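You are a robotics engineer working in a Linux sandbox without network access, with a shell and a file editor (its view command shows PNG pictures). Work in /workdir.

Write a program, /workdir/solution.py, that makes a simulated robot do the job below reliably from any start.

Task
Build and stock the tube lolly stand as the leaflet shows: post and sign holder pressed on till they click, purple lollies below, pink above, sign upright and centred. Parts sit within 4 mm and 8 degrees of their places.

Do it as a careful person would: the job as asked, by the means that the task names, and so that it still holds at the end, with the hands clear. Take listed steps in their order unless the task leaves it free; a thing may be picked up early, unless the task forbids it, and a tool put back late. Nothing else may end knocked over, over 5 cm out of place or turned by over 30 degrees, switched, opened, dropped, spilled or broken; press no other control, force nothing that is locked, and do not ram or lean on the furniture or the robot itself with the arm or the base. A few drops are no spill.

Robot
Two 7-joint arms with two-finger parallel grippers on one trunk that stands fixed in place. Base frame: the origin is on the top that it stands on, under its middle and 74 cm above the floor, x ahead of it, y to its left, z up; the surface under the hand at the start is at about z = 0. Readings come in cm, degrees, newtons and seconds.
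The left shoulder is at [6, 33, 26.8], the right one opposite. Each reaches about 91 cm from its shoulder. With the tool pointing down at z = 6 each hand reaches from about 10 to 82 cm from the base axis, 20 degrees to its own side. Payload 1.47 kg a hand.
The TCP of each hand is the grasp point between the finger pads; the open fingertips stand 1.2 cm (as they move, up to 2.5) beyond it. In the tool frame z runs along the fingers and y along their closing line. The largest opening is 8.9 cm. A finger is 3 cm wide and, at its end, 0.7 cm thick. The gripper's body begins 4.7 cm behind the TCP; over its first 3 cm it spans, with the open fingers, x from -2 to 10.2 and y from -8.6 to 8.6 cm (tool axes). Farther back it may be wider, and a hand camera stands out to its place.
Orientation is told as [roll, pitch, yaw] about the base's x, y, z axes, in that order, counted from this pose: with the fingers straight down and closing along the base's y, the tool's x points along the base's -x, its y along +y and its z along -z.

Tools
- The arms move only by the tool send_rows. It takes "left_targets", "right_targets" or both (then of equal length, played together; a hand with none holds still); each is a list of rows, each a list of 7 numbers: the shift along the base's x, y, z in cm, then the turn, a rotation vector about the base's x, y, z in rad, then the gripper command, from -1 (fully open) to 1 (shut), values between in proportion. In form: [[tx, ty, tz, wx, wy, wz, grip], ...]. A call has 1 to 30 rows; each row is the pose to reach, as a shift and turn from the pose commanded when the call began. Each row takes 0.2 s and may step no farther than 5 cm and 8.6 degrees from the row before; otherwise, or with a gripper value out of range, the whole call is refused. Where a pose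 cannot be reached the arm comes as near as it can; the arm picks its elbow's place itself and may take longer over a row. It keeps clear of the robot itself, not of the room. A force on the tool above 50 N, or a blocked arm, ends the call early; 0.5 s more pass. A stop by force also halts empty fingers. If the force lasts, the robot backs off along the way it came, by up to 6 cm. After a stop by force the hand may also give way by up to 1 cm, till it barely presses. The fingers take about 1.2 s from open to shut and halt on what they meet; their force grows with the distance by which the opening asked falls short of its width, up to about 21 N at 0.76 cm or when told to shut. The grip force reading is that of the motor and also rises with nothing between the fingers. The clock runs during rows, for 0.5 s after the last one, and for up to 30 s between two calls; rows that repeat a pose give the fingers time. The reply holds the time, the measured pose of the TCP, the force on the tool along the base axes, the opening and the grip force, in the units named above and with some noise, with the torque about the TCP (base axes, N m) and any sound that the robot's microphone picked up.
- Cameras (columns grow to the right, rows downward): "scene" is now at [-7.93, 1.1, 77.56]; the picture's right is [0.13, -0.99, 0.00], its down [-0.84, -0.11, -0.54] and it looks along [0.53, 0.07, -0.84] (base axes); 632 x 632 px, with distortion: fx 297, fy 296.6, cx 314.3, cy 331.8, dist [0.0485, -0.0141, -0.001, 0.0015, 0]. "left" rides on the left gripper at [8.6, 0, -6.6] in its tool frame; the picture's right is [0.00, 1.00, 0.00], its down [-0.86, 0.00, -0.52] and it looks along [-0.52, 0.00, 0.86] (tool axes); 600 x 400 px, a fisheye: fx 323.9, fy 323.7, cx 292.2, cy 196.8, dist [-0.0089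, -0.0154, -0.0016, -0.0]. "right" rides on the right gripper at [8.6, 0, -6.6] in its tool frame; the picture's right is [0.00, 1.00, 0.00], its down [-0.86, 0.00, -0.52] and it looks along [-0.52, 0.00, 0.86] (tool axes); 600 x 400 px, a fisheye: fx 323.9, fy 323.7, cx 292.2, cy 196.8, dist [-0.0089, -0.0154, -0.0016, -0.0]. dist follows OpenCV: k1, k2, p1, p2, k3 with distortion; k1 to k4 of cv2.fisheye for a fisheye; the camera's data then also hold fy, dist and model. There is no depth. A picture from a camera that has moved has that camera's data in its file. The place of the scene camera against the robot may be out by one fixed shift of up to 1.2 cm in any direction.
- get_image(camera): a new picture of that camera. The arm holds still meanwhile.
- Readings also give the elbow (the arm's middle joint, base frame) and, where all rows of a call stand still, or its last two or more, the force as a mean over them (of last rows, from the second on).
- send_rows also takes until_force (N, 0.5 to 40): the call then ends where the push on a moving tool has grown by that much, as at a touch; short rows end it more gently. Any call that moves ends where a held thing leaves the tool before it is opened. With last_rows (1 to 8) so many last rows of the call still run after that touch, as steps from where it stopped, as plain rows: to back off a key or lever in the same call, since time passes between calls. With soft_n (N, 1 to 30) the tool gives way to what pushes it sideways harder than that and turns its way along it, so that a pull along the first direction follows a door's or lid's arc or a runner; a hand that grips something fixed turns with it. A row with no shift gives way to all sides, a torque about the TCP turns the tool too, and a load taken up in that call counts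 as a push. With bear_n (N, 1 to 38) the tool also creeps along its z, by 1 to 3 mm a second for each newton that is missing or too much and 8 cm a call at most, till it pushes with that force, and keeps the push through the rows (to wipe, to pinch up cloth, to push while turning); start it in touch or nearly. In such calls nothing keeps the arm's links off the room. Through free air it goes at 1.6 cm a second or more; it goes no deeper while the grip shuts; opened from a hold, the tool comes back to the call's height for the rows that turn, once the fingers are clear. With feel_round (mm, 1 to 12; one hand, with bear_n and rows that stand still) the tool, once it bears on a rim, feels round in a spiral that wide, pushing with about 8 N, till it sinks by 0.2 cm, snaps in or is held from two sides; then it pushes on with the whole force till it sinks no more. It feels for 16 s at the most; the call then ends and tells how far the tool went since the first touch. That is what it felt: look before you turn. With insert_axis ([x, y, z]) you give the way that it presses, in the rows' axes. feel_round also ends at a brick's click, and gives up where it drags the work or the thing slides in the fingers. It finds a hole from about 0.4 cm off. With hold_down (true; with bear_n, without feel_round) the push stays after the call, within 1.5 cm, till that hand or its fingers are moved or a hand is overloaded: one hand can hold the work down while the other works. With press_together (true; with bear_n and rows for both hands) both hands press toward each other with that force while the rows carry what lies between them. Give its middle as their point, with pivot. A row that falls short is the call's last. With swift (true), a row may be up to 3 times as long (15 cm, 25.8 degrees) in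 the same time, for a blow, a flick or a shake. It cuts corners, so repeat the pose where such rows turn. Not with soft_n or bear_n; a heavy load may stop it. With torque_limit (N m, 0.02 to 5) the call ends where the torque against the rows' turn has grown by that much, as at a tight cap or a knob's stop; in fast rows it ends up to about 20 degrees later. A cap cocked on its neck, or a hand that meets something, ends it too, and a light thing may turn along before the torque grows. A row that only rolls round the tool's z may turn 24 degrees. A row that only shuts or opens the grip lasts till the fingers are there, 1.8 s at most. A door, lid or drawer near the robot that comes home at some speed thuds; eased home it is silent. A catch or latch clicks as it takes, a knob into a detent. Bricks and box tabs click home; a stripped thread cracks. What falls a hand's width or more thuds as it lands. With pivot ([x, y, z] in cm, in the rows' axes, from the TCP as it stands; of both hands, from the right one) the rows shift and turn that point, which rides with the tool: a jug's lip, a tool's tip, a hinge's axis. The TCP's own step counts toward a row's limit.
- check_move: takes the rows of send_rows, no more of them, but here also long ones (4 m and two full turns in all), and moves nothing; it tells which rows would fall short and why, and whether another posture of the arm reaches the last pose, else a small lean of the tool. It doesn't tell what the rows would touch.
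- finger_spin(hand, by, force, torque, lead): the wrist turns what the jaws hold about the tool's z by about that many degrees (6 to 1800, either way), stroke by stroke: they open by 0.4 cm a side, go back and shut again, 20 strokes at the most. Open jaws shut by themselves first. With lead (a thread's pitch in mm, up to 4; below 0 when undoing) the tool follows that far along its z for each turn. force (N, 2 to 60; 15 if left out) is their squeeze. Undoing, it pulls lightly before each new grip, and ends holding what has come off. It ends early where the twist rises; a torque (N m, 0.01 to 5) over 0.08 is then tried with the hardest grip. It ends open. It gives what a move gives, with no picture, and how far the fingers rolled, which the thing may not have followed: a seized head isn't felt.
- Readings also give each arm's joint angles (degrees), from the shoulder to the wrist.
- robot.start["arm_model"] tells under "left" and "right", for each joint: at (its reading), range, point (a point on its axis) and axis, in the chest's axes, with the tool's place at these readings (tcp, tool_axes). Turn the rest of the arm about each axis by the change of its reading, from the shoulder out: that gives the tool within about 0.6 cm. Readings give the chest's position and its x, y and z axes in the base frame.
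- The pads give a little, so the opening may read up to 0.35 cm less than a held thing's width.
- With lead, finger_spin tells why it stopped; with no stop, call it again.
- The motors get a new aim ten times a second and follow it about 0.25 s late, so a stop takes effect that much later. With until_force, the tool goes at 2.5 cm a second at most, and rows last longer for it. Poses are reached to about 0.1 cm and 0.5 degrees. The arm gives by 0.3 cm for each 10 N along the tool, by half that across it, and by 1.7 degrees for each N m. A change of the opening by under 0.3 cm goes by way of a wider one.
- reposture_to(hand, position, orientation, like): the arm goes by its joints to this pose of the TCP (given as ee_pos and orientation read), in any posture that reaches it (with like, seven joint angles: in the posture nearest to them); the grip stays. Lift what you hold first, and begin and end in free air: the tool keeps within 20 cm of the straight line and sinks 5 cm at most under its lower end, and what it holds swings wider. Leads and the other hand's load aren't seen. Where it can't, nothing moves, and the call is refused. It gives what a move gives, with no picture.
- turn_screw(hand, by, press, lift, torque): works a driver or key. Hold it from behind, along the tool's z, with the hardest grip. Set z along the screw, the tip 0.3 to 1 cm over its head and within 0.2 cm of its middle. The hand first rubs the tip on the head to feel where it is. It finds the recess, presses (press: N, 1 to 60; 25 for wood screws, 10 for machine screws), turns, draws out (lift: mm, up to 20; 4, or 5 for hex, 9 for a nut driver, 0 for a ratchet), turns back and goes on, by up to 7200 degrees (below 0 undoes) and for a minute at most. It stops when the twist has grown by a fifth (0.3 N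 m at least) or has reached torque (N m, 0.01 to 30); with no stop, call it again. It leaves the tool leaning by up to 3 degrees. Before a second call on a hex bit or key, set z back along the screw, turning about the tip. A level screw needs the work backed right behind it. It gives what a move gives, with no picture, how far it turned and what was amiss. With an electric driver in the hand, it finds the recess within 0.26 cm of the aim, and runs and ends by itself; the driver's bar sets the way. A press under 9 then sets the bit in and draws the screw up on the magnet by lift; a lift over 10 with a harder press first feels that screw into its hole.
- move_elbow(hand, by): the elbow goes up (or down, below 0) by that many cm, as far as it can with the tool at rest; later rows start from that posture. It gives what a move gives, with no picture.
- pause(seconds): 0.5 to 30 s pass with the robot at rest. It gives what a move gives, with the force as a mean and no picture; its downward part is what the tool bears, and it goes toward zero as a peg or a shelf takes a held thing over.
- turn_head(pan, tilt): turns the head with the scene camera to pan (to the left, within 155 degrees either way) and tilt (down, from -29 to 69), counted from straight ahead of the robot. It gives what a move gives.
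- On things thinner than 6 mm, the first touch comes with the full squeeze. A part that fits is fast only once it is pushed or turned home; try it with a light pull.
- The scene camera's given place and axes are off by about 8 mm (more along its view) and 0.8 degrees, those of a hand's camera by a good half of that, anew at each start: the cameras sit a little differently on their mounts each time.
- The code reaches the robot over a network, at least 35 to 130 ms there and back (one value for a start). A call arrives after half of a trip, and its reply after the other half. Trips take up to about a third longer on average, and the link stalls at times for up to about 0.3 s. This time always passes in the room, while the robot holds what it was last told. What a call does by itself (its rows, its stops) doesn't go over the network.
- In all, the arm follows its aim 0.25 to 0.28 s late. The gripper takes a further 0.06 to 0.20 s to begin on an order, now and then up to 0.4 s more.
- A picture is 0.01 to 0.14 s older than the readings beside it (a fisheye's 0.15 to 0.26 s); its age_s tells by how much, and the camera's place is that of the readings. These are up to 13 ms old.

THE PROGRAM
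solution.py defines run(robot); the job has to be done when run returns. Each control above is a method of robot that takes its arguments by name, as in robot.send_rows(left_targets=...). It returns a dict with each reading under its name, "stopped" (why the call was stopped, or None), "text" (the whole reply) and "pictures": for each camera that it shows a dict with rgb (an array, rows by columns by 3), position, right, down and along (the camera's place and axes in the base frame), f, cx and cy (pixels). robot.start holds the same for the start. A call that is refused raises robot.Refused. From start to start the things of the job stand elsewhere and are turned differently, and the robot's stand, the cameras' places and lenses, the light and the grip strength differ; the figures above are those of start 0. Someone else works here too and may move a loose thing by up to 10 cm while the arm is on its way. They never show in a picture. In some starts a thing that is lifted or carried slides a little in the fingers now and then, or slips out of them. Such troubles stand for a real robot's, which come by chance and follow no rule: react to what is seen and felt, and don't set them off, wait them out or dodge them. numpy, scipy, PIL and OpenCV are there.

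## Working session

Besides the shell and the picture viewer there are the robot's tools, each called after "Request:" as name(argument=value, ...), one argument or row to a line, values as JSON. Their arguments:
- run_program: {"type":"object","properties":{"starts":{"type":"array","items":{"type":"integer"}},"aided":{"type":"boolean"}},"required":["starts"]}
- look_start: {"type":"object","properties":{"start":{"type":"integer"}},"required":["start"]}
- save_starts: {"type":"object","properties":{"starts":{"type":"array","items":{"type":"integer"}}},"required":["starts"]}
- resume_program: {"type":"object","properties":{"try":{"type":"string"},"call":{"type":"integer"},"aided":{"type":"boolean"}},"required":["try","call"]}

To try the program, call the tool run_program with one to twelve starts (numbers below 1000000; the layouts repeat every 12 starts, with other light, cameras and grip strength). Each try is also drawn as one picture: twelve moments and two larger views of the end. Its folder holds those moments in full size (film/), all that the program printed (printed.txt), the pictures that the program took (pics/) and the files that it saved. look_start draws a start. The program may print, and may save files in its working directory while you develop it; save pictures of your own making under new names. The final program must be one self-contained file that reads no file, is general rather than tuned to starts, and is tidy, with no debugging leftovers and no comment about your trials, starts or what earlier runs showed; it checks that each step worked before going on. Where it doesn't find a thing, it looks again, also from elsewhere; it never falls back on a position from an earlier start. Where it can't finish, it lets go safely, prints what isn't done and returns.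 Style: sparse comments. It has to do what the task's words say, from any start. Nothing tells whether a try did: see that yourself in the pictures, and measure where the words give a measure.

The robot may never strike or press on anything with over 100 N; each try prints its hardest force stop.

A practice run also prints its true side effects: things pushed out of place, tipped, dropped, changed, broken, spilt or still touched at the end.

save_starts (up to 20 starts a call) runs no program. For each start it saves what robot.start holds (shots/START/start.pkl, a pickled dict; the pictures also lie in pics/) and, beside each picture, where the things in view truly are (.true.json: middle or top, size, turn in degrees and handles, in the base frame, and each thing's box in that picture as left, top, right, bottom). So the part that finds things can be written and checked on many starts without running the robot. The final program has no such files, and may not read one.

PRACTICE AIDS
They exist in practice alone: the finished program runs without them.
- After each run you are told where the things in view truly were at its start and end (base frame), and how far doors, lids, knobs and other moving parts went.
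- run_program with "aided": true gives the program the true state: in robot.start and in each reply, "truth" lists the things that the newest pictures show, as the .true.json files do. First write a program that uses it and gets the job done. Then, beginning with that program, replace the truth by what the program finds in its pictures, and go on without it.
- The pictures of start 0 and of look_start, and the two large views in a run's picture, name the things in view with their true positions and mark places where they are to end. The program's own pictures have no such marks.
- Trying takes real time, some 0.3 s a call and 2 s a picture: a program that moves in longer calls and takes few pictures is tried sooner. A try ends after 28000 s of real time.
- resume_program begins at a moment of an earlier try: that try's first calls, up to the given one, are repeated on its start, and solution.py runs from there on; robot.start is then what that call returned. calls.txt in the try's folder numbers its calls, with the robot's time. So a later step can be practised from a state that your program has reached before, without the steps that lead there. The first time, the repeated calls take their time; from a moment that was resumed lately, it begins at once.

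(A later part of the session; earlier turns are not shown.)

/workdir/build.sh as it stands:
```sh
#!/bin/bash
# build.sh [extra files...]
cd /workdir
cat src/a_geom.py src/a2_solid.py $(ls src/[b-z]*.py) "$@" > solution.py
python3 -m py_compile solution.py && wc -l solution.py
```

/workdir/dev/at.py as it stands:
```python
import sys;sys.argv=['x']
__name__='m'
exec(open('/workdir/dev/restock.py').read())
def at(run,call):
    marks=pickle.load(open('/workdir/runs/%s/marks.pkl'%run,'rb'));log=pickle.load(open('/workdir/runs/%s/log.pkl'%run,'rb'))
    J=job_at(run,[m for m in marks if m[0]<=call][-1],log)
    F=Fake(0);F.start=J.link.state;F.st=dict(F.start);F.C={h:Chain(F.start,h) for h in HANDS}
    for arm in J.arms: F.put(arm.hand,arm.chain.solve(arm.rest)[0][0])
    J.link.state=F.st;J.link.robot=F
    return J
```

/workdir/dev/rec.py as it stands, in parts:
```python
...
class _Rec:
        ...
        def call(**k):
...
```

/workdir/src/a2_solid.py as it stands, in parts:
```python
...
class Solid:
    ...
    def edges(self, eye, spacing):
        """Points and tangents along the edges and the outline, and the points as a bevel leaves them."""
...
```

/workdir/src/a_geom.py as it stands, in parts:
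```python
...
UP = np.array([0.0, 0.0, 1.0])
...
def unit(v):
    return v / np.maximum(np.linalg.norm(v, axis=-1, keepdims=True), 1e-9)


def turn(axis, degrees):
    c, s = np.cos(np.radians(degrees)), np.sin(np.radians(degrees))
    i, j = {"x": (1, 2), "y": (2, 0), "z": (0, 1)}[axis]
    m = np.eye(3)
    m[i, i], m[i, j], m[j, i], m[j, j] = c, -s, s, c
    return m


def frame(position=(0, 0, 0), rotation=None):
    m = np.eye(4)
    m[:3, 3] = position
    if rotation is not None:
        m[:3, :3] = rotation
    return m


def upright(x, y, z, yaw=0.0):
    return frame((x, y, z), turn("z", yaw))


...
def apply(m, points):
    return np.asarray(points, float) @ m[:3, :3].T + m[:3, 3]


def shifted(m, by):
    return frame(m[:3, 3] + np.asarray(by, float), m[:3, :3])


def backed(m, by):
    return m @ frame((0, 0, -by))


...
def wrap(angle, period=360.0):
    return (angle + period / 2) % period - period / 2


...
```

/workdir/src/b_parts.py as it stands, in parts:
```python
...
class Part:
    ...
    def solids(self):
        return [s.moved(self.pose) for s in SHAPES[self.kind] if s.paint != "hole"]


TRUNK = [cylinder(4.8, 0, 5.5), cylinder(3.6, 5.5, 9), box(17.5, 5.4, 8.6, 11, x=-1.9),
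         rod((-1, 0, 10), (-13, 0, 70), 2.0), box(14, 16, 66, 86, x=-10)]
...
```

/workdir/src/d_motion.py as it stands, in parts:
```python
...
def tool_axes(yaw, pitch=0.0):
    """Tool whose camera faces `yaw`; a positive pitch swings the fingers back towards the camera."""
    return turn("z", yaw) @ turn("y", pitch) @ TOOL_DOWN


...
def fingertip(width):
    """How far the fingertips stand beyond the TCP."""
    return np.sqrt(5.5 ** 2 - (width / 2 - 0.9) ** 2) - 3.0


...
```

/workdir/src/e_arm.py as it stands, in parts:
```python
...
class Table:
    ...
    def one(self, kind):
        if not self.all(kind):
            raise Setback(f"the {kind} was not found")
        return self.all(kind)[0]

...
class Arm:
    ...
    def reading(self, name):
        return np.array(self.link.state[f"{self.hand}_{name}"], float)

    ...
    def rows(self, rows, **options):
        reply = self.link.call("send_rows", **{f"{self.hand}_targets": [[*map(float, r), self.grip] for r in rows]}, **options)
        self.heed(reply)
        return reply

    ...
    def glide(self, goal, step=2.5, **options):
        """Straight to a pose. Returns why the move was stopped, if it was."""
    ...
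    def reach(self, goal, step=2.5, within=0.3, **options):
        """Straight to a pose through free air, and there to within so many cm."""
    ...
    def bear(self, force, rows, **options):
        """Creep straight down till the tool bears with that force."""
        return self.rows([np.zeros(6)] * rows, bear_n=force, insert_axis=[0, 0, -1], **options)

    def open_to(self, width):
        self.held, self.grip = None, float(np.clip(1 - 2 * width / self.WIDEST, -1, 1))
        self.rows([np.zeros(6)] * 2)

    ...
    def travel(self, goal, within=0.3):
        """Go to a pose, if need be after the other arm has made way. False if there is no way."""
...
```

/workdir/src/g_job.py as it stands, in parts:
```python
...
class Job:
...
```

```bash
cd /workdir && cat /tmp/exp.py; cat /tmp/exp_build.py; cat dev/restock.py; cat dev/drop.py dev/drop3.py; cat > /tmp/q.py <<'E'
exec(open('/workdir/dev/at.py').read())
import matplotlib;matplotlib.use('Agg');import matplotlib.pyplot as plt
E
python3 -c "import matplotlib" ; for r in 128 129 130 131 132 134 135 136; do echo == $r; grep -n "sign" runs/048_start$r/dev.txt | head -8; done
```

```text
_r2=Job.__init__
def _r3(j,robot):
    _r2(j,robot);j.table.one('post').lost=True
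Job.__init__=_r3
"""Builds and stocks the tube lolly stand in the leaflet's order. Lengths in cm, base frame."""
import functools
import itertools
import re
import time

import cv2
import numpy as np
from scipy.spatial.distance import cdist
from scipy.spatial.transform import Rotation

HANDS = ("left", "right")
UP = np.array([0.0, 0.0, 1.0])
TOOL_DOWN = np.diag([-1.0, 1.0, -1.0])


# ---------------------------------------------------------------- geometry

def unit(v):
    return v / np.maximum(np.linalg.norm(v, axis=-1, keepdims=True), 1e-9)


def turn(axis, degrees):
    c, s = np.cos(np.radians(degrees)), np.sin(np.radians(degrees))
    i, j = {"x": (1, 2), "y": (2, 0), "z": (0, 1)}[axis]
    m = np.eye(3)
    m[i, i], m[i, j], m[j, i], m[j, j] = c, -s, s, c
    return m


def frame(position=(0, 0, 0), rotation=None):
    m = np.eye(4)
    m[:3, 3] = position
    if rotation is not None:
        m[:3, :3] = rotation
    return m


def upright(x, y, z, yaw=0.0):
    return frame((x, y, z), turn("z", yaw))


def twist(v):
    """Frame from a shift and a rotation vector in degrees."""
    return frame(v[:3], cv2.Rodrigues(np.radians(np.asarray(v[3:], float)))[0])


def inverse(m):
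    return np.linalg.inv(m)


def apply(m, points):
    return np.asarray(points, float) @ m[:3, :3].T + m[:3, 3]


def shifted(m, by):
    return frame(m[:3, 3] + np.asarray(by, float), m[:3, :3])


def backed(m, by):
    return m @ frame((0, 0, -by))


def rotvec(rotation):
    return Rotation.from_matrix(rotation).as_rotvec()


def yaw_of(m):
    return np.degrees(np.arctan2(m[1, 0], m[0, 0]))


def lean_of(m):
    return np.degrees(np.arccos(np.clip(m[2, 2], -1, 1)))


def wrap(angle, period=360.0):
    return (angle + period / 2) % period - period / 2


def gap(a, b):
    """Distance and angle between two frames."""
    return (np.linalg.norm(a[:3, 3] - b[:3, 3]),
            np.degrees(np.linalg.norm(rotvec(a[:3, :3] @ b[:3, :3].T))))


def between(a, b, t):
    w = rotvec(b[:3, :3] @ a[:3, :3].T)
    return frame(a[:3, 3] + t * (b[:3, 3] - a[:3, 3]), cv2.Rodrigues(w * t)[0] @ a[:3, :3])



def axes_along(z, towards_x=(1.0, 0.013, 0.007)):
    z = unit(np.asarray(z, float))
    y = unit(np.cross(z, towards_x))
    return np.column_stack([np.cross(y, z), y, z])


def line_points(middle, axis, half, spacing):
    """Rows of point, tangent and point again along a straight edge."""
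    reach = half - 0.12
    steps = np.linspace(-reach, reach, 2 + int(2 * reach / spacing) if reach > 0.05 else 0)[:, None]
    tangent = np.eye(3)[axis] + 0 * steps
    return np.stack([middle + steps * tangent, tangent, middle + steps * tangent], 1)


@functools.cache
def fixed_edges(half, round_, bevel, spacing):
    if not round_:
        return np.vstack([line_points(np.insert(signs, axis, 0) * half, axis, half[axis], spacing)
                          for axis in range(3) for signs in itertools.product((-1, 1), repeat=2)])
    angle = np.linspace(0, 2 * np.pi, max(16, int(2 * np.pi * half[0] / spacing)), endpoint=False)
    out = np.c_[np.cos(angle), np.sin(angle), 0 * angle]
    rims = [(half[0] * out + end * half[2] * UP, bevel * (end > 0) * (out + UP)) for end in (-1, 1)]
    return np.vstack([np.stack([rim, np.cross(UP, out), rim - cut], 1) for rim, cut in rims])


class Solid:
    """A box, or a cylinder about its own z whose top may be bevelled."""

    def __init__(self, pose, half, round_=False, paint=None, bevel=0.0):
        self.centre, self.axes = pose[:3, 3], pose[:3, :3]
        self.pose, self.half, self.round, self.paint, self.bevel = pose, np.asarray(half, float), round_, paint, bevel

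    def moved(self, m):
        return Solid(m @ self.pose, self.half, self.round, self.paint, self.bevel)

    def local(self, points):
        return (points - self.centre) @ self.axes

    def distance(self, points):
        p = np.abs(self.local(points)).T
        d = np.array([np.hypot(p[0], p[1]) - self.half[0], p[2] - self.half[2]] if self.round else
                     [p[i] - self.half[i] for i in range(3)])
        return (np.sqrt((np.maximum(d, 0) ** 2).sum(0)) + np.minimum(d.max(0), 0)).T

    def hit(self, eye, rays, slack=0.0):
        """Range at which rays meet the solid, inf where they miss."""
        o, d, half = self.local(eye), self.axes.T @ rays.T + 1e-9, self.half + slack
        middle, span = -o[:, None] / d, np.abs(half[:, None] / d)
        if self.round:
            level = d[0] ** 2 + d[1] ** 2
            middle[:2] = -(o[:2] @ d[:2]) / level
            chord = middle[0] ** 2 - (o[:2] @ o[:2] - half[0] ** 2) / level
            span[:2] = np.sign(chord) * np.sqrt(np.abs(chord))
        enter, leave = (middle - span).max(0), (middle + span).min(0)
        return np.where((enter < leave) & (leave > 0), enter, np.inf)

    def upness(self, points):
        """Upward part of the surface's normal at points on it."""
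        p = self.local(points)
        face = (np.abs(p) - self.half).argmax(1)
        normal = np.eye(3)[face] * np.sign(p)
        if self.round:
            side = np.hypot(p[:, 0], p[:, 1]) - self.half[0] > np.abs(p[:, 2]) - self.half[2]
            normal = np.where(side[:, None], unit(p * (1, 1, 0)), np.sign(p) * UP)
        return normal @ self.axes[2]

    def edges(self, eye, spacing):
        """Points and tangents along the edges and the outline, and the points as a bevel leaves them."""
        rows, o = [fixed_edges(tuple(self.half), self.round, self.bevel, spacing)], self.local(eye)
        if self.round and np.hypot(o[0], o[1]) > self.half[0]:
            for side in (-1, 1):
                a = np.arctan2(o[1], o[0]) + side * np.arccos(self.half[0] / np.hypot(o[0], o[1]))
                rows.append(line_points(self.half[0] * np.array([np.cos(a), np.sin(a), 0]), 2, self.half[2], spacing))
        rows = np.vstack(rows) @ self.axes.T
        return rows[:, 0] + self.centre, rows[:, 1], rows[:, 2] + self.centre


def box(length, width, bottom, top, paint=None, x=0.0, y=0.0):
    return Solid(frame((x, y, (bottom + top) / 2)), (length / 2, width / 2, (top - bottom) / 2), False, paint)


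def cylinder(radius, bottom, top, paint=None, x=0.0, y=0.0, bevel=0.0):
    return Solid(frame((x, y, (bottom + top) / 2)), (radius, radius, (top - bottom) / 2), True, paint, bevel)


def rod(a, b, radius):
    a, b = np.asarray(a, float), np.asarray(b, float)
    return Solid(frame((a + b) / 2, axes_along(b - a)), (radius, radius, np.linalg.norm(b - a) / 2), True)


def distance_to(solids, points):
    return np.min([s.distance(points) for s in solids], 0)


def in_line(solids, eye, rays):
    """The solids that the rays come near."""
    if not solids or not len(rays):
        return []
    towards = np.array([s.centre for s in solids]) - eye
    sizes = np.linalg.norm([s.half for s in solids], axis=1) + 0.3
    along = np.maximum((towards @ rays.T).max(1), 0)
    return [s for s, near in zip(solids, (towards ** 2).sum(1) - along ** 2 < sizes ** 2) if near]


def first_hit(solids, eye, rays):
    """Index of the solid that each ray meets first (-1 for none), and how far the surface there faces up."""
    ranges = np.array([s.hit(eye, rays) for s in solids])
    index, upness = np.where(np.isfinite(ranges.min(0)), ranges.argmin(0), -1), np.zeros(len(rays))
    for i in set(index) - {-1}:
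        rows = index == i
        upness[rows] = solids[i].upness(eye + rays[rows] * ranges[i, rows, None])
    return index, upness

# ---------------------------------------------------------------- the things

LOLLIES = ("purple", "pink")
FIXTURES = ("leaflet", "tray", "block")
STOCK = {"leaflet": 1, "foot": 1, "tier": 1, "post": 1, "sign": 1, "tray": 2, "block": 1, "purple": 4, "pink": 4, "holder": 1}
FOOT_CUPS = [6.6 * turn("z", a)[:2, 0] for a in (0, 90, 180, 270)]
TIER_CUPS = [4.1 * turn("z", a)[:2, 0] for a in (45, 135, 225, 315)]


def cups(places, bottom, top):
    return [s for x, y in places
            for s in (cylinder(1.41, bottom, top, "teal", x, y), cylinder(1.2, top, top + 0.004, "hole", x, y))]


def lolly(colour, wrapper=None):
    return [cylinder(1.07, 5.25, 8.0, colour, bevel=0.07), cylinder(1.07, 0.0, 5.25, wrapper)]


SHAPES = {
    "foot": [cylinder(8.5, 0, 1.8, "teal"), box(2.64, 2.23, 1.8, 3.8, "teal"), box(1.68, 1.18, 3.8, 3.804, "hole")]
    + cups(FOOT_CUPS, 1.8, 3.2),
    "tier": [cylinder(5.66, 0, 0.4, "teal"), box(2.46, 2.05, 0.4, 2.4, "teal"), box(1.34, 0.88, 2.4, 2.404, "hole")]
    + cups(TIER_CUPS, 0.4, 1.8),
    "post": [box(1.6, 1.1, 0, 1.8, "teal"), cylinder(1.2, 1.8, 2.7, "teal"), cylinder(1.03, 2.7, 10.3, "teal"),
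             cylinder(1.3, 10.3, 10.6, "teal"), box(1.25, 0.83, 10.6, 14.65, "teal")],
    "holder": [box(2.0, 1.6, 0, 1.97, "cream"), cylinder(0.6, 1.97, 5.8, "cream"), box(4.0, 1.18, 5.8, 7.8, "cream")],
    "sign": [box(11, 0.004, *span, "teal", y=y) for span in ((4.02, 9), (0, 2.0)) for y in (-0.15, 0.15)] + [box(11, 0.296, 0, 9)],
    "purple": lolly("purple"),
    "pink": lolly("pink"),
    "leaflet": [Solid(frame((7.0, 0, 13.3), turn("y", 27.8)), (0.15, 21, 15), False, "paper")],
    "tray": [box(13.75, 13.75, 0, 0.4, "wood")]
    + [box(13.75, 0.4, 0.4, 2.2, "wood", y=6.68).moved(upright(0, 0, 0, yaw)) for yaw in (0, 90, 180, 270)],
    "block": [box(13, 6, 0, 0.8, "wood"), box(3.7, 3.3, 0.8, 2.6, "wood", x=-3.5), box(1.2, 0.8, 0.8, 2.3, "wood", x=3.5)],
    "rest": [box(8, 5, 0, 0.6, "wood"), box(8, 2.0, 0.6, 2.0, "wood")],
    "unseen": [box(200, 200, 0, 17), box(60, 200, 0, 27, x=76)],
}
SHAPES |= {kind + " plate": SHAPES[kind][:1] for kind in ("foot", "tier")} | {"held " + kind: lolly(kind, "any") for kind in LOLLIES}


@functools.cache
def outline_points(kind):
    points = np.vstack([s.edges(np.array([40.0, 3, 5]), 1.5)[0] for s in SHAPES[kind] if s.paint != "hole"])
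    return points[np.unique(np.round(points / 0.8), axis=0, return_index=True)[1]]


class Part:
    def __init__(self, kind, pose, seat=None):
        self.kind, self.pose, self.seat, self.lost = kind, pose, seat, False

    def solids(self):
        return [s.moved(self.pose) for s in SHAPES[self.kind] if s.paint != "hole"]


TRUNK = [cylinder(4.8, 0, 5.5), cylinder(3.6, 5.5, 9), box(17.5, 5.4, 8.6, 11, x=-1.9),
         rod((-1, 0, 10), (-13, 0, 70), 2.0), box(14, 16, 66, 86, x=-10)]


def finger_solids(tool, width):
    tip, half = fingertip(width), width / 2
    return [s.moved(tool) for side in (-1, 1) for s in (
        box(3.1, 0.7, tip - 4.3, tip, y=side * (half + 0.35)),
        box(2.0, 0.6, tip - 4.3, tip - 1.0, y=side * (half + 1.0)),
        box(2.8, 2.0, tip - 5.6, tip - 3.7, y=side * (half + 1.0)),
        box(2.8, 5.0, -6.5, tip - 4.9, y=side * (half + 2.5)))]


# ---------------------------------------------------------------- pictures

def ramp(x, low, high):
    return np.clip((x - low) / (high - low), 0, 1)


def sample(image, uv):
    flat = np.asarray(uv, np.float32).reshape(-1, uv.shape[-2], 2)
    return cv2.remap(image, flat, None, cv2.INTER_LINEAR, borderMode=cv2.BORDER_CONSTANT)


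class Camera:
    """What a run learns about one hand camera: the error of its mount and the table's colour in it."""

    def __init__(self):
        self.mount, self.tints = np.eye(4), []


class View:
    """A fisheye picture with its camera's place."""

    def __init__(self, picture, camera, screens):
        axes = np.array([picture[k] for k in ("right", "down", "along")], float).T
        self.told = frame(picture["position"], Rotation.from_matrix(axes).as_matrix())
        self.focal, self.centre = np.array([picture["f"], picture["fy"]]), np.array([picture["cx"], picture["cy"]])
        self.lens, self.camera, self.screens = [float(k) for k in picture["dist"][:4]], camera, screens
        self.rgb = np.asarray(picture["rgb"])[..., :3]
        self.size = np.array(self.rgb.shape[1::-1])
        self.cache = {}

    @property
    def pose(self):
        return self.told @ self.camera.mount

    def bend(self, angle):
        a, k = np.minimum(angle, 1.3) ** 2, self.lens
        return 1 + a * (k[0] + a * (k[1] + a * (k[2] + a * k[3])))

    def pixels(self, local):
        radius = np.hypot(local[..., 0], local[..., 1]) + 1e-6
        angle = np.arctan2(radius, local[..., 2])
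        scale = (angle * self.bend(angle) / radius)[..., None]
        return local[..., :2] * scale * self.focal.astype(local.dtype) + self.centre.astype(local.dtype)

    def project(self, points):
        return self.pixels(apply(inverse(self.pose), points))

    def rays(self, uv):
        m = (np.asarray(uv, float) - self.centre) / self.focal
        angle = bent = np.linalg.norm(m, axis=-1) + 1e-9
        for _ in range(5):
            angle = bent / self.bend(angle)
        return np.concatenate([m * (np.sin(angle) / bent)[..., None], np.cos(angle)[..., None]], -1) @ self.pose[:3, :3].T

    def shows(self, uv, border=4):
        return ((uv > border) & (uv < self.size - 1 - border)).all(-1) & (np.linalg.norm(uv - self.centre, axis=-1) < 315)

    def kept(self, name, make):
        if name not in self.cache:
            self.cache[name] = make()
        return self.cache[name]

    def sharp(self):
        return self.kept("sharp", lambda: cv2.GaussianBlur(self.rgb.astype(np.float32), (0, 0), 0.7))

    def raw_tint(self):
        """Log of red over green, of blue over green, and of green."""
        def make():
            c = np.log(cv2.GaussianBlur(self.rgb.astype(np.float32), (0, 0), 1.0) + 4)
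            return np.dstack([c[..., 0] - c[..., 1], c[..., 2] - c[..., 1], c[..., 1]])
        return self.kept("raw", make)

    def tint(self):
        return self.raw_tint() - np.median(self.camera.tints, 0).astype(np.float32)

    def learn_table(self):
        grid = np.mgrid[0:60:2, -44:56:2, 0:1].reshape(3, -1).T
        uv = self.project(grid)
        self.camera.tints.append(np.median(sample(self.raw_tint(), uv[self.shows(uv)])[0], 0))

    def colour(self, paint):
        """How much each pixel looks like that paint, from 0 to 1."""
        def make():
            red, blue, light = self.tint().transpose(2, 0, 1)
            lit = ramp(light, -2.4, -1.9)
            if paint == "teal":
                return ramp(-red, 0.12, 0.4) * ramp(-np.abs(blue - 0.03), -0.4, -0.25) * lit
            if paint in ("purple", "pink"):
                hue = np.degrees(np.arctan2(blue, red))
                fit = ramp(hue, 41, 48) * ramp(-hue, -95, -80) if paint == "purple" else ramp(-hue, -47, -40) * ramp(hue, 10, 20)
                return fit * ramp(np.hypot(red, blue), 0.22, 0.5) * lit
            if paint == "wood":
                return ramp(red, 0.08, 0.16) * ramp(-blue, 0.06, 0.14) * ramp(-red, -0.6, -0.45) * lit
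            if paint == "paper":
                return ramp(blue - red, 0.05, 0.11) * ramp(light, -1.0, -0.7) * ramp(-np.hypot(red, blue), -0.36, -0.28)
< truncated lines 371-1848 >
...ame)
        def call(**k):
            if len(s.log)>_LIMIT: raise RuntimeError('call limit')
            try: r=f(**k)
            except s.Refused as e:
                s.log.append((name,k,str(e))); _say('  [refused %s: %s]'%(name,str(e)[:200])); raise
            s.log.append((name,k,r))
            if name=='get_image': s.truths.append(r.get('truth') or [])
            extra=[l for l in r['text'].split('\n') if not l.startswith(('left','right','chest','head','clock','taken','truth'))]
            extra=[l.replace('stopped in row 3 ','').replace('; the commanded pose is now the measured one','') for l in extra if 'as much as was asked' not in l and 'stops so far' not in l and 'every row is' not in l]
            if extra: _say('  [%s %s]'%(name,extra))
            return r
        return call
_fit_part=fit_part
def fit_part(views,kind,*a,**k):
    f=_fit_part(views,kind,*a,**k);REC.fits.append((kind.replace('held ',''),f.support,np.array(f.each),f.count,f.pose));del REC.fits[:-30];return f
def _last(kind,pose):
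    F=[f for f in REC.fits if f[0]==kind and np.allclose(f[4],pose)] or [f for f in REC.fits if f[0]==kind]
    return 'sup %s n%d'%(F[-1][2],F[-1][3]) if F else ''
def _wrap(cls,name,after,before=None):
    raw=cls.__dict__[name];f=raw.__func__ if isinstance(raw,staticmethod) else raw
    def g(*a,**k):
        b=before(*a,**k) if before else None
        try: r=f(*a,**k)
        except Setback as e: _say('  !',name,e);raise
        after(r,b,*a,**k);return r
    setattr(cls,name,staticmethod(g) if isinstance(raw,staticmethod) else g)
def _mark(j,tag): REC.marks.append((len(REC.log)-1,tag,[(p.kind,p.pose,bool(p.seat),p.lost) for p in j.table.parts],{a.hand:(a.camera.mount,a.held and (a.held.kind,a.hold)) for a in j.arms}))
def _stock(r,b,j,views):
    _mark(j,'stock')
    _say('STOCK',len(views),'views; edges',j.table.bounds,[np.r_[a.camera.mount[:3,3],np.degrees(rotvec(a.camera.mount[:3,:3]))] for a in j.arms] if not b else '')
    for p in j.table.parts:
        e=_err(p.kind,p.pose,len(views)+8)
        if not e.startswith('err') or np.abs(np.array(e[4:-1].split(),float)*(1,1,1,.06,.06)).max()>(1.2 if p.kind=='leaflet' else .25) or lean_of(p.pose)>3: _say('     ',p.kind,'seated'*bool(p.seat),p.pose[:3,3],'lean %.0f'%lean_of(p.pose),e)
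    _say('      missing',[k for k,n in STOCK.items() if len(j.table.all(k))<n],'empty',len(j.empty_seats()))
_wrap(Job,'take_stock',_stock,lambda j,v:j.calibrated)
def _pick0(j,g): _say('PICK',g.kind,g.arm.hand,g.source[:3,3],'lean %.0f cost %.1f pitch %.0f'%(lean_of(g.source),g.total,lean_of(g.pose@frame(rotation=TOOL_DOWN))))
def _pick1(r,b,j,g): _mark(j,'picked');_say('   picked',r,'w',g.arm.width)
_wrap(Job,'pick',_pick1,_pick0)
def _shut(a):
    F=REC.fits[-1];F=max([f for f in REC.fits[-9:] if f[0]=='post'],key=lambda f:f[1]) if F[0]=='post' else F
    _say('   hover',_err(F[0],F[4],3),'sup',F[2],'n',F[3])
_wrap(Arm,'shut',lambda *a:None,_shut)
def _base(r,b,j,views):
    for p,q in b: _say('   base',p.kind,_err(p.kind,p.pose),_last(p.kind,np.eye(4)),'moved %.2f %.1f'%gap(q,p.pose))
_wrap(Job,'sight_stand',_base,lambda j,v:[(p,p.pose) for p in j.table.parts if p.kind=='foot' or p.kind=='tier' and p.seat])
_wrap(Job,'centre_sign',lambda r,b,j,a,s,g:[_say('   signfit',_err('sign',f[4]),apply(inverse(s.pose)@f[4],4.5*UP),round(lean_of(f[4]),1),f[2]) if f[0]=='sign' else _say('      slot',_err('holder',f[4])) for f in REC.fits],lambda *a:REC.fits.clear())
def _hold(r,b,j,a,views):
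    _mark(j,'hold');d=a.hold@inverse(b)
    _say('   hold','' if r else 'UNSEEN',_err(a.held.kind,a.held.pose),_last(a.held.kind,a.held.pose),'tip moved',(a.hold-b)[:3,3],'swing %.1f'%np.degrees(rotvec(d[:3,:3])[1]))
_wrap(Job,'sight_hold',_hold,lambda j,a,v:a.hold)
_wrap(Job,'push_home',lambda r,b,j,a,s,w:_say('   push',r,'off',(a.held.pose-s.pose)[:3,3],'F',a.reading('contact_force')))
def _place(r,b,j,a,s): _mark(j,'placed');_say('   placed',r,'seat'*bool(b.seat),_err(b.kind,b.pose),_last(b.kind,b.pose))
_wrap(Job,'place',_place,lambda j,a,s:a.held)
_wrap(Job,'call_witness',lambda r,b,j,a,s:r or _say('   no witness'))
_run=run
def run(robot):
    global REC
    REC=_Rec(robot); t=time.time(); c=time.process_time()
    try: _run(REC)
    except Exception: _say(_tb.format_exc());print(_tb.format_exc().strip().split('\n')[-1])
    finally:
        if type(robot).__name__!='Replay':
            open('dev.txt','w').write('\n'.join(_OUT)+'\n')
            for n,k,r in REC.log:
                for p in (r.get('pictures') or {}).values() if isinstance(r,dict) else (): p.pop('rgb',None)
            _pk.dump(REC.log,open('log.pkl','wb'));_pk.dump(REC.marks,open('marks.pkl','wb'))
        print('calls %d, real %.0f s, cpu %.0f s'%(len(REC.log),time.time()-t,time.process_time()-c))
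_LIMIT=1000

_init=Job.__init__
def _restore(j,robot):
    _init(j,robot);j.calibrated=True;j.table.bounds[:2]=-52,66;j.table.parts=[]
    def fix(p): p=np.array(p);return frame(p[:3,3],Rotation.from_matrix(p[:3,:3]).as_matrix())
    for k,p,s,l in [('leaflet', [[0.99962, 0.02747, 0.0, 50.65675], [-0.02747, 0.99962, 0.0, 9.43412], [0.0, 0.0, 1.0, 0.0], [0.0, 0.0, 0.0, 1.0]], False, False), ('foot', [[-0.14062, -0.99006, 0.0, 37.49138], [0.99006, -0.14062, 0.0, 5.33414], [0.0, 0.0, 1.0, 0.0], [0.0, 0.0, 0.0, 1.0]], False, False), ('tier', [[-0.14062, -0.99006, 0.0, 37.49138], [0.99006, -0.14062, 0.0, 5.33414], [0.0, 0.0, 1.0, 12.6], [0.0, 0.0, 0.0, 1.0]], True, False), ('post', [[-0.14062, -0.99006, 0.0, 37.49138], [0.99006, -0.14062, 0.0, 5.33414], [0.0, 0.0, 1.0, 2.0], [0.0, 0.0, 0.0, 1.0]], True, False), ('sign', [[0.00899, -0.99996, 0.0, 21.20937], [0.99996, 0.00899, 0.0, -15.08474], [0.0, 0.0, 1.0, 0.6], [0.0, 0.0, 0.0, 1.0]], False, False), ('rest', [[0.00899, -0.99996, 0.0, 21.20937], [0.99996, 0.00899, 0.0, -15.08474], [0.0, 0.0, 1.0, 0.0], [0.0, 0.0, 0.0, 1.0]], False, False), ('tray', [[1.0, 0.00055, 0.0, 32.99399], [-0.00055, 1.0, 0.0, 38.7695], [0.0, 0.0, 1.0, 0.0], [0.0, 0.0, 0.0, 1.0]], False, False), ('tray', [[0.99999, -0.00375, 0.0, 33.01296], [0.00375, 0.99999, 0.0, -25.14244], [0.0, 0.0, 1.0, 0.0], [0.0, 0.0, 0.0, 1.0]], False, False), ('block', [[-0.23064, -0.97304, 0.0, 18.74764], [0.97304, -0.23064, 0.0, 6.70257], [0.0, 0.0, 1.0, 0.0], [0.0, 0.0, 0.0, 1.0]], False, False), ('purple', [[-0.79952, -0.60064, 0.0, 44.0258], [0.60064, -0.79952, 0.0, 6.26226], [0.0, 0.0, 1.0, 1.8], [0.0, 0.0, 0.0, 1.0]], True, False), ('purple', [[-0.79952, -0.60064, 0.0, 36.56327], [0.60064, -0.79952, 0.0, 11.86856], [0.0, 0.0, 1.0, 1.8], [0.0, 0.0, 0.0, 1.0]], True, False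), ('purple', [[-0.61682, -0.78711, 0.0, 30.95697], [0.78711, -0.61682, 0.0, 4.40603], [0.0, 0.0, 1.0, 1.8], [0.0, 0.0, 0.0, 1.0]], True, False), ('purple', [[-0.79952, -0.60064, 0.0, 38.4195], [0.60064, -0.79952, 0.0, -1.20027], [0.0, 0.0, 1.0, 1.8], [0.0, 0.0, 0.0, 1.0]], True, False), ('pink', [[0.92773, 0.37325, 0.0, 34.21337], [-0.37325, 0.92773, 0.0, 7.79679], [0.0, 0.0, 1.0, 13.0], [0.0, 0.0, 0.0, 1.0]], True, False), ('pink', [[-0.78711, 0.61681, 0.0, 35.16773], [-0.61681, -0.78711, 0.0, 2.06334], [0.0, 0.0, 1.0, 13.0], [0.0, 0.0, 0.0, 1.0]], True, False), ('pink', [[-0.78711, 0.61681, 0.0, 40.01277], [-0.61681, -0.78711, 0.0, 8.55101], [0.0, 0.0, 1.0, 13.0], [0.0, 0.0, 0.0, 1.0]], True, False), ('pink', [[-0.92773, -0.37325, 0.0, 40.7694], [0.37325, -0.92773, 0.0, 2.8715], [0.0, 0.0, 1.0, 13.0], [0.0, 0.0, 0.0, 1.0]], True, False), ('holder', [[-0.14062, -0.99006, 0.0, 37.49138], [0.99006, -0.14062, 0.0, 5.33414], [0.0, 0.0, 1.0, 15.06], [0.0, 0.0, 0.0, 1.0]], True, False)]: j.table.parts.append(Part(k,fix(p),s or None));j.table.parts[-1].lost=l
    for p in j.table.parts:
        if p.seat: p.seat=min((s for s in j.seats if s.kind==p.kind),key=lambda s:gap(s.pose,p.pose)[0])
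        elif p.kind in HOME_DEPTH and lean_of(p.pose)<1: j.homes[p.kind]=Seat(j.table,p.kind,None,p.pose,HOME_DEPTH[p.kind])
    for a in j.arms: a.camera.mount=fix({'left': [[0.999948, -0.002542, 0.009924, -0.351604], [0.00256, 0.999995, -0.001748, 0.168025], [-0.00992, 0.001773, 0.999949, -0.937325], [0.0, 0.0, 0.0, 1.0]], 'right': [[0.999974, -0.002844, 0.0067, 0.373446], [0.002845, 0.999996, -0.000172, 0.076624], [-0.006699, 0.000191, 0.999978, 0.300604], [0.0, 0.0, 0.0, 1.0]]}[a.hand]);a.grip=float(np.clip(1-2*a.width/8.9,-1,1))
Job.__init__=_restore

def _w(j):
    j.take_stock(j.survey())
    s=j.table.one('sign');g=j.plan([s],j.empty_seats());j.pick(g);a=g.arm
    spot=upright(38,-12,0.3,70)@frame(rotation=turn('x',25))
    cost,pose=best_turn(a,'sign',[spot],inverse(a.hold),0.3,1.5,[s]);print(cost)
    a.travel(shifted(pose@inverse(a.hold),3*UP));a.reach(pose@inverse(a.hold),0.5)
    a.open_to(3);a.glide(backed(a.tool,8));a.park()
    j.take_stock(j.survey())
Job.work=_w
"""python3 dev/restock.py RUN:CALL ... : take_stock offline on the survey that ended at that call, from the state before it"""
exec(open('/workdir/dev/lib.py').read());exec(open('/workdir/dev/fake.py').read())
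import sys
def job_at(run,mark,log):
    class R: start=dict(log[0][2])
    J=Job(R);J.calibrated=True;J.table.bounds[:2]=-52,62;J.table.parts=[]
    for k,p,s,l in mark[2]:
        part=Part(k,p);part.lost=l;J.table.parts.append(part)
    for part,(k,p,s,l) in zip(J.table.parts,mark[2]):
        if s: part.seat=min((x for x in J.seats if x.kind==k),key=lambda x:gap(x.pose,p)[0])
    return J
def restock(run,call,say=print):
    marks=pickle.load(open('/workdir/runs/%s/marks.pkl'%run,'rb'));log=pickle.load(open('/workdir/runs/%s/log.pkl'%run,'rb'))
    i=max(i for i,m in enumerate(marks) if m[1]=='stock' and m[0]<=call);m,before=marks[i],marks[i-1]
    J=job_at(run,before,log);cams={h:Camera() for h in HANDS}
    for h in HANDS:
        cams[h].mount=m[3][h][0]
        if before[3][h][1] and not m[3][h][1]: min(J.table.all(before[3][h][1][0]),key=lambda p:bool(p.seat)-p.pose[2,3]/100).lost=True
    V=runviews(run,cams,max(before[0],m[0]-48),m[0]);t=time.time();J.take_stock(V)
    say('==',run,m[0],len(V),'views %.0fs'%(time.time()-t),'missing',[k for k,n in STOCK.items() if len(J.table.all(k))<n],'empty',len(J.empty_seats()))
    for p in J.table.parts:
        e=err(V,p.kind,p.pose) if p.kind in GRIPS else None
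        if e is not None and (np.abs(e*(1,1,1,.03,.06)).max()>.25 or lean_of(p.pose)>3 or (not p.seat and p.pose[2,3]>1)): say('   ',p.kind,'seated'*bool(p.seat),p.pose[:3,3],'lean %.0f'%lean_of(p.pose),e)
    return J,V
if __name__=='__main__':
    for x in sys.argv[1:]: restock(x.split(':')[0],int(x.split(':')[1]))

# practice only: let go of parts on their way
_LIMIT=1300
_ODDS={'post':.6,'tier':.6,'holder':.6,'purple':.2,'pink':.25,'sign':1.0};_LEFT={'post':1,'tier':1,'holder':1,'purple':2,'pink':2,'sign':1}
_RNG=[]
_take=Arm.take
def _doom(a,part,hold):
    if not _RNG: _RNG.append(np.random.default_rng(int(abs(a.camera.mount[:3,3]).sum()*1e6)))
    _take(a,part,hold);a.doom=_LEFT[part.kind]>0 and _RNG[0].random()<_ODDS[part.kind]
    if part.kind not in LOLLIES: _LEFT[part.kind]=0
Arm.take=_doom
_hop=Arm.hop
def _drop_hop(a,q):
    if a.held and a.doom:
        a.doom=False;_LEFT[a.held.kind]-=1
        _hop(a,a.joints+(q-a.joints)*_RNG[0].uniform(0.05,1))
        _say('DROP',a.held.kind,a.held.pose[:3,3])
        a.link.call('send_rows',**{a.hand+'_targets':[[0,0,0,0,0,0,float(1-2*(a.width+1.5)/8.9)]]*3})
        a.rows([np.zeros(6)]*8)
    _hop(a,q)
Arm.hop=_drop_hop

_ODDS.update(sign=0,purple=.1,pink=.3,tier=.7,post=.5,holder=.5);_LEFT.update(purple=1)
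== 128
91: 361 PICK sign right [ 11.54 -14.15   0.6 ] lean 0 cost 2.0 pitch 15
94: 379 DROP sign [38.87 -5.58 28.72]
96: 382   ! place the sign slipped out of the fingers
98: 426       sign  [13.08 -6.19  0.41] lean 74 err[ 0.14 -0.05  0.16  0.12  1.85]
101: 426 SHOVE False sign [13.08 -6.19  0.41] -> [13.08 -6.19  0.41]
116:    if parts and parts[0].kind=='sign' or not parts: raise RuntimeError('enough')
== 129
101: 415 PICK sign left [ 15.96 -13.91   0.6 ] lean 0 cost 1.4 pitch 0
104: 435 DROP sign [ 24.23 -10.02  19.32]
106: 438   ! place the sign slipped out of the fingers
108: 487       sign  [ 24.67 -11.36   0.76] lean 86 err[0.17 0.13 0.01 0.24 1.53]
111: 487 SHOVE False sign [ 24.67 -11.36   0.76] -> [ 24.67 -11.36   0.76]
126:    if parts and parts[0].kind=='sign' or not parts: raise RuntimeError('enough')
== 130
89: 329 PICK sign left [ 21.94 -12.35   0.6 ] lean 0 cost 1.4 pitch 0
92: 346 DROP sign [33.72 -6.61 21.47]
94: 349   ! place the sign slipped out of the fingers
96: 395       sign  [33.69 -7.12  0.35] lean 89 err[-0.01 -0.03 -0.05 -0.6   0.79]
98: 395 SHOVE False sign [33.69 -7.12  0.35] -> [33.69 -7.12  0.35]
113:    if parts and parts[0].kind=='sign' or not parts: raise RuntimeError('enough')
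== 131
88: 335 PICK sign left [23.11 -9.72  0.6 ] lean 0 cost 0.9 pitch 0
91: 354 DROP sign [26.23 -8.32 15.96]
93: 357   ! place the sign slipped out of the fingers
95: 402       sign  [26.69 -8.41  0.35] lean 91 err[ 0.09 -0.04  0.07  0.25  1.08]
97: 402 SHOVE False sign [26.69 -8.41  0.35] -> [26.69 -8.41  0.35]
112:    if parts and parts[0].kind=='sign' or not parts: raise RuntimeError('enough')
== 132
88: 331 PICK sign left [20.47 -8.89  0.6 ] lean 0 cost 1.0 pitch 0
91: 349 DROP sign [35.12 -5.76 30.21]
93: 352   ! place the sign slipped out of the fingers
95: 399       sign  [ 34.61 -12.21  13.17] lean 5 err[-0.54 -4.54  0.16 -0.49  0.53]
97: 399 PICK sign right [ 34.61 -12.21  13.17] lean 5 cost 1.9 pitch 0
98: 408   ! pick the sign part is not where it was
100: 461       sign  [32.73 -8.43 13.22] lean 10 err[-1.26 -0.94  0.14 -0.34  6.41]
102: 461 PICK sign right [32.73 -8.43 13.22] lean 10 cost 4.5 pitch 15
== 134
93: 362 PICK sign left [22.09 -5.98  0.6 ] lean 0 cost 0.5 pitch 0
96: 380 DROP sign [29.13 -2.26 21.23]
98: 383   ! place the sign slipped out of the fingers
100: 438       sign  [29.34 -2.49  0.34] lean 74 err[-0.19 -0.02  0.07 -0.41  2.16]
102: 438 SHOVE False sign [29.34 -2.49  0.34] -> [29.34 -2.49  0.34]
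117:    if parts and parts[0].kind=='sign' or not parts: raise RuntimeError('enough')
== 135
98: 454 PICK sign left [ 16.22 -14.72   0.6 ] lean 0 cost 1.6 pitch 0
101: 478 DROP sign [27.53 -9.08 20.6 ]
103: 481   ! place the sign slipped out of the fingers
107: 532 PICK sign right [26.6  -6.57  0.03] lean 0 cost 0.7 pitch 0
115: 571    signfit err[ 0.06 -0.1   0.12  0.2   0.8 ] [ 0.04 -0.14  4.57] 0.8 [0.76 0.79 0.77 0.77]
== 136
88: 340 PICK sign right [ 24.51 -12.49   0.6 ] lean 0 cost 0.8 pitch 0
91: 356 DROP sign [32.07  1.58 27.3 ]
93: 359   ! place the sign slipped out of the fingers
95: 413       missing ['sign'] empty 1
97: 464       sign  [30.98  0.93 13.23] lean 10 err[-1.06 -1.39  0.16 -0.43  3.83]
99: 464 PICK sign left [30.98  0.93 13.23] lean 10 cost 3.8 pitch 15
100: 471   ! pick the sign part is not where it was
102: 519       sign  [32.32  5.9  18.57] lean 90 err[  0.01  -0.97   1.04 -89.82  84.3 ]Traceback (most recent call last):
  File "<string>", line 1, in <module>
    import matplotlib
ModuleNotFoundError: No module named 'matplotlib'
```

```bash
cd /workdir && cat > dev/topmap.py <<'E'
exec(open('/workdir/dev/at.py').read())
CASES=[('048_start128',426,-63,56.5),('048_start129',487,-56.5,61.5),('048_start130',395,-52,66.5),('048_start131',402,-52,66.5),('048_start134',438,-46.5,71.5)]
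def topmap(J,extra=()):
    im=np.full((420,480,3),255,np.uint8)
    def px(p): return np.c_[240-p[:,1]*7,420-p[:,0]*7].astype(np.int32)
    for p in sorted(J.table.parts,key=lambda p:p.kind=='sign'):
        for s in p.solids():
            pts=s.edges(np.array([40,3,200.]),1.0)[0]
            cv2.polylines(im,[cv2.convexHull(px(pts))],True,(0,0,200) if p.kind=='sign' else (90,90,90),1)
        if p.kind=='sign':
            c=apply(p.pose,[(-5.5,0,9),(5.5,0,9),(-5.5,0,0),(5.5,0,0)]);q=px(c);cv2.line(im,tuple(map(int,q[0])),tuple(map(int,q[1])),(0,160,0),3)
            for a,b in zip(c,q): cv2.putText(im,'%.1f'%a[2],tuple(map(int,b)),0,.4,(200,0,0))
    for s in TRUNK[:3]+J.table.columns: cv2.polylines(im,[cv2.convexHull(px(s.edges(np.array([40,3,200.]),1.0)[0]))],True,(0,0,0),1)
    for pts,col in extra:
        for q in px(pts): cv2.circle(im,tuple(map(int,q)),1,col,-1)
    return im
E
cat > /tmp/q.py <<'E'
exec(open('/workdir/dev/topmap.py').read())
ims=[topmap(at(r,c)) for r,c,_,_ in CASES];ims.append(ims[0]*0)
cv2.imwrite('/tmp/top.png',np.vstack([np.hstack(ims[:3]),np.hstack(ims[3:])]))
E
head -c 600 dev/lib.py; python3 /tmp/q.py
```

```text
import glob,pickle,time,os
for _f in sorted(glob.glob('/workdir/src/*.py'),key=lambda f:f.replace('a_','a0')): exec(compile(open(_f).read(),_f,'exec'))
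np.set_printoptions(precision=2,suppress=True,linewidth=170)
def tool_of(st,h): return frame(st[h+'_ee_pos'],Rotation.from_euler('xyz',st[h+'_orientation'],degrees=True).as_matrix()@TOOL_DOWN)
COLS=[cylinder(5,0,31,None,6,y) for y in (-33,33)]
def loadlog(path):
    log=pickle.load(open('/workdir/runs/'+path+'/log.pkl','rb'));F=iter(picfiles(path))
    for n,k,r in log:
        if n=='get_image' and 'rgb' not in r['pictures'][k['camera']]: r['p
```

View /tmp/top.png

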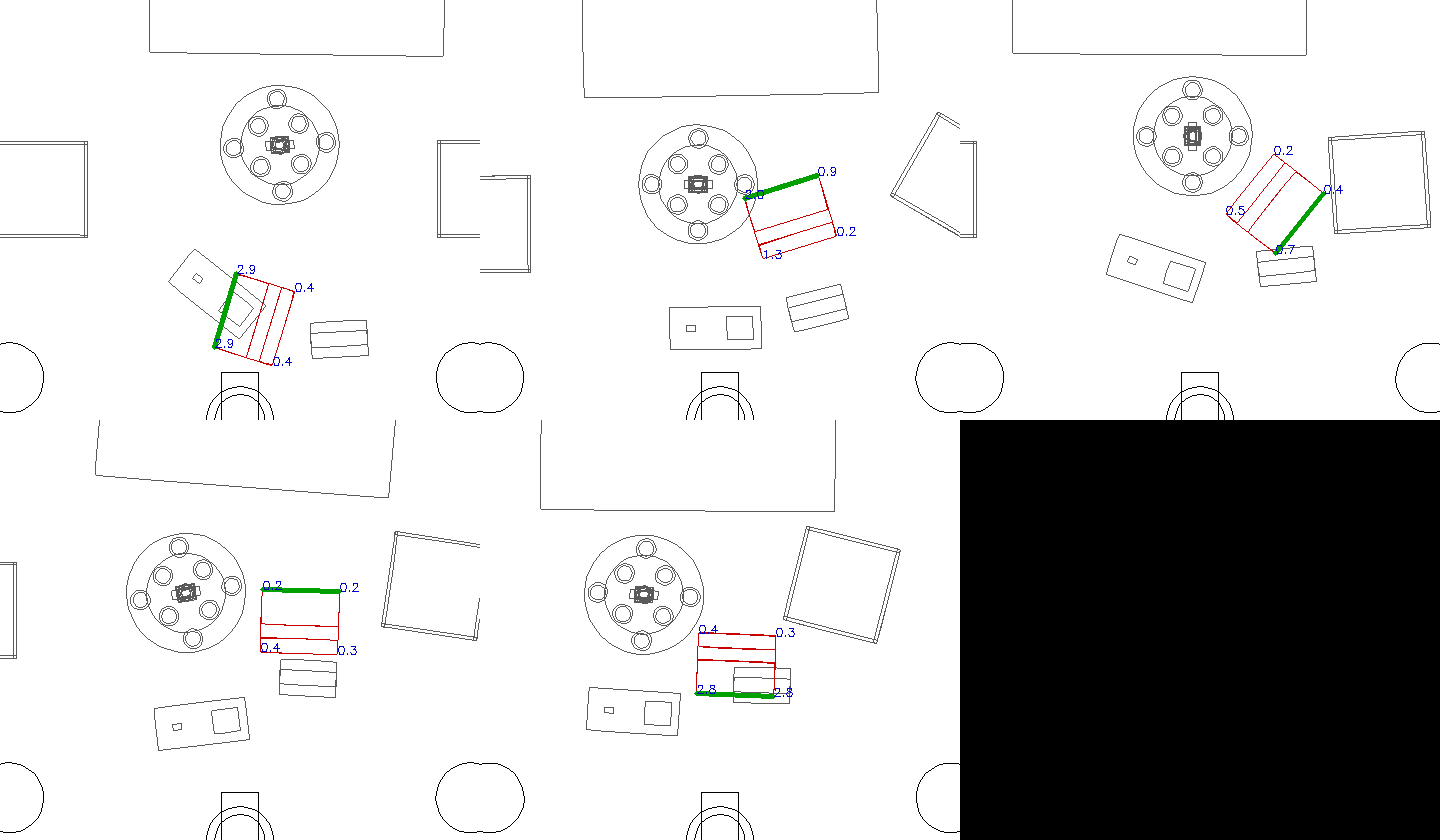

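```bash
cd /workdir && cmp solution.py keep/v3.py && echo "solution = v3"; cat dev/fake.py | head -60; cat dev/sub.py; cat dev/calls.py
```

```text
solution = v3
import json,pickle
def truth_parts(s):
    V=logviews('006_start%d'%s,learn=False);T={}
    for v in V:
        for t in v.truth or []: T[(t['name'],tuple(t['centre']))]=t
    for c in ['scene','left','right']:
        for t in json.load(open(f'/workdir/shots/{s}/pics/000_{c}.true.json'))['things']: T[(t['name'],tuple(t['centre']))]=t
    out=[]
    for t in T.values():
        k=[k for k in KN if KN[k] in t['name']]
        if not k: continue
        k=k[0];c=np.array(t['centre'])
        if k=='leaflet': P=upright(c[0]-9.65,c[1],0,t['yaw']+90)
        else:
            P=upright(*c,t['yaw'])
            if t['tilt']>30: P=LYING[s](c)
            P=P@frame((0,0,-HT[k]))
        out.append(Part(k,P))
    return out
LYING={1:lambda c:frame(c,turn('z',176)@turn('x',-92)),7:lambda c:frame(c,turn('z',-58)@turn('y',-81))}
class Fake:
    class Refused(Exception): pass
    def __init__(s,n):
        s.start=pickle.load(open('/workdir/shots/%d/start.pkl'%n,'rb'));s.C={h:Chain(s.start,h) for h in HANDS};s.st=dict(s.start);s.calls=0
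    def put(s,h,q):
        P=s.C[h].forward(q)[0];s.st=dict(s.st);s.st.update({h+'_joint angles':list(q),h+'_ee_pos':P[:3,3],h+'_orientation':Rotation.from_matrix(P[:3,:3]@TOOL_DOWN).as_euler('xyz',degrees=True),'text':'','stopped':None})
    def send_rows(s,**k):
        s.calls+=1
        for h in HANDS:
            if h+'_targets' in k:
                P=tool_of(s.st,h);q=np.array(s.st[h+'_joint angles'],float)
                for r in k[h+'_targets']:
                    q=s.C[h].solve([frame(P[:3,3]+r[:3],cv2.Rodrigues(np.array(r[3:6]))[0]@P[:3,:3])],q)[0][0]
                s.put(h,q)
                s.st[h+'_width']=max((1-r[6])*4.45,getattr(s,'w',0))
        return s.st
    def reposture_to(s,hand,position,orientation,like):
        s.calls+=1;s.put(hand,np.array(like));return s.st
def sub(f,a,b,n=1):
    s=open(f).read(); assert s.count(a)>=1,(f,a); assert n==0 or s.count(a)==n,(f,a,s.count(a)); open(f,'w').write(s.replace(a,b))
A='src/e_arm.py';P='src/f_plan.py';G='src/g_job.py';Z='src/c_zsearch.py';V='src/c_vision.py'
import pickle,numpy as np,sys
log=pickle.load(open('/workdir/runs/%s/log.pkl'%sys.argv[1],'rb'))
for i in range(int(sys.argv[2]),int(sys.argv[3])):
    n,k,r=log[i];h=k.get('hand') or k.get('camera') or [x for x in ('left','right') if x+'_targets' in k][0]
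    a={a:np.round(b,1).tolist() for a,b in k.items() if a in('position','orientation','like','until_force')}
    if n=='send_rows': a['rows']=(len(k[h+'_targets']),np.round(k[h+'_targets'][-1],2).tolist())
    print(i,n[:6],h,a,r if isinstance(r,str) else (r[h+'_ee_pos'],r[h+'_joint angles'] if 'q' in sys.argv else r[h+'_contact_force'],r[h+'_width'],(r['stopped'] or '')[:30]) if h+'_ee_pos' in r else '')
```

```bash
cd /workdir && cp keep/src_v3/*.py src/ && python3 dev/mkresume.py 048_start131 402 -52 66.5 && cat > /tmp/x2.py <<'E'

def _truth(a,tag):
    r=a.link.call('get_image',camera=a.hand)
    print(tag,[(t['centre'],t['yaw'],t['tilt']) for t in r.get('truth') or [] if t['name']=='stand sign'],'tool',a.tool[:3,3],'w',a.width,'F',a.reading('contact_force'))
    t=[t for t in r.get('truth') or [] if t['name']=='stand sign']
    return t and upright(*t[0]['centre'][:2],0.15,wrap(t[0]['yaw']-90,180)+90)@frame(rotation=turn('x',90))@frame((0,0,-4.5))
def _w(j):
    a=j.arms[1];s=j.table.one('sign');s.lost=True
    print(s.pose)
    a.open_to(5)
    c=s.middle
    over=frame((c[0],c[1]-1,0.3+fingertip(5)+0.6),tool_axes(-90))
    print(a.travel(backed(over,7)));a.reach(over,0.5);S=_truth(a,'before');print(S)
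    a.bear(8,10);print('F',a.reading('contact_force'),a.tool[2,3]-fingertip(5))
    for i in range(3):
        a.rows([np.array([0.15,-0.1,0,0,0,0])*(k+1) for k in range(8)],bear_n=8);print('drag F',a.reading('contact_force'))
    a.glide(backed(a.tool,3));S=_truth(a,'dragged')
    over=frame((*apply(S,(0,0,13.5))[:2],fingertip(5)+0.6),tool_axes(-90))
    a.reach(backed(over,2));a.reach(over,0.5);a.bear(8,10);print('F',a.reading('contact_force'),a.tool[2,3]-fingertip(5))
    for i in range(2):
        a.rows([np.array([0,-0.15,0,0,0,0])*(k+1) for k in range(8)],bear_n=8);print('table F',a.reading('contact_force'))
    a.glide(backed(a.tool,3))
    # three-contact hold
    w=7.0
    def tool(S,up,out,down,w=w):
        return S@frame((0,-0.15,0),turn('x',-up))@frame((0,-down,9+out),turn('x',-90+np.degrees(0.28/w)))@frame((0,w/2,fingertip(w)),tool_axes(180))
    a.open_to(w);print(tool(S,0,0.4,-1))
    a.reach(tool(S,0,0.4,-3));a.reach(tool(S,0,0.4,-0.6),0.5);a.bear(6,10);_truth(a,'down')
    a.grip=1-2*(w-1.2)/8.9;a.bear(6,10);S=_truth(a,'squeezed')
    piv=apply(S,(0,-0.15,0));ax=-S[:3,0]
    for k in range(4):
        a.rows([np.r_[0,0,0,ax*np.radians(1.5*(i+1))] for i in range(6)],pivot=(piv-a.tool[:3,3]).tolist(),bear_n=5,insert_axis=[0,0,-1]);_truth(a,'rolled %d'%(9*k+9))
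    for k in range(2):
        a.rows([np.r_[0,0,0,-ax*np.radians(3*(i+1))] for i in range(6)],pivot=(piv-a.tool[:3,3]).tolist(),bear_n=3,insert_axis=[0,0,-1])
    a.open_to(w);a.glide(shifted(a.tool,3*UP));S=_truth(a,'laid')
    # corner grasp at the far right corner
    sx=-np.sign(S[1,0]);corner=apply(S,(5.5*sx,0,9));d=unit(sx*S[:3,0]+S[:3,2]);yaw=np.degrees(np.arctan2(d[1],d[0]))
    a.open_to(4.6);over=frame((*(corner-0.3*d)[:2],fingertip(4.6)+0.6),tool_axes(yaw))
    a.reach(backed(over,2));a.reach(over,0.5);a.bear(2,10);a.glide(backed(a.tool,0.15));_truth(a,'corner')
    a.grip=1-2*3.2/8.9;a.rows([np.zeros(6)]*6);_truth(a,'corner shut')
    a.glide(backed(a.tool,2),0.3);_truth(a,'corner lifted')
    a.glide(backed(a.tool,-1.8),0.3);a.open_to(5);a.glide(backed(a.tool,12))
Job.work=_w
E
./build.sh /tmp/res.py dev/rec.py /tmp/x2.py
```

```text
402 shove
2156 solution.py
```

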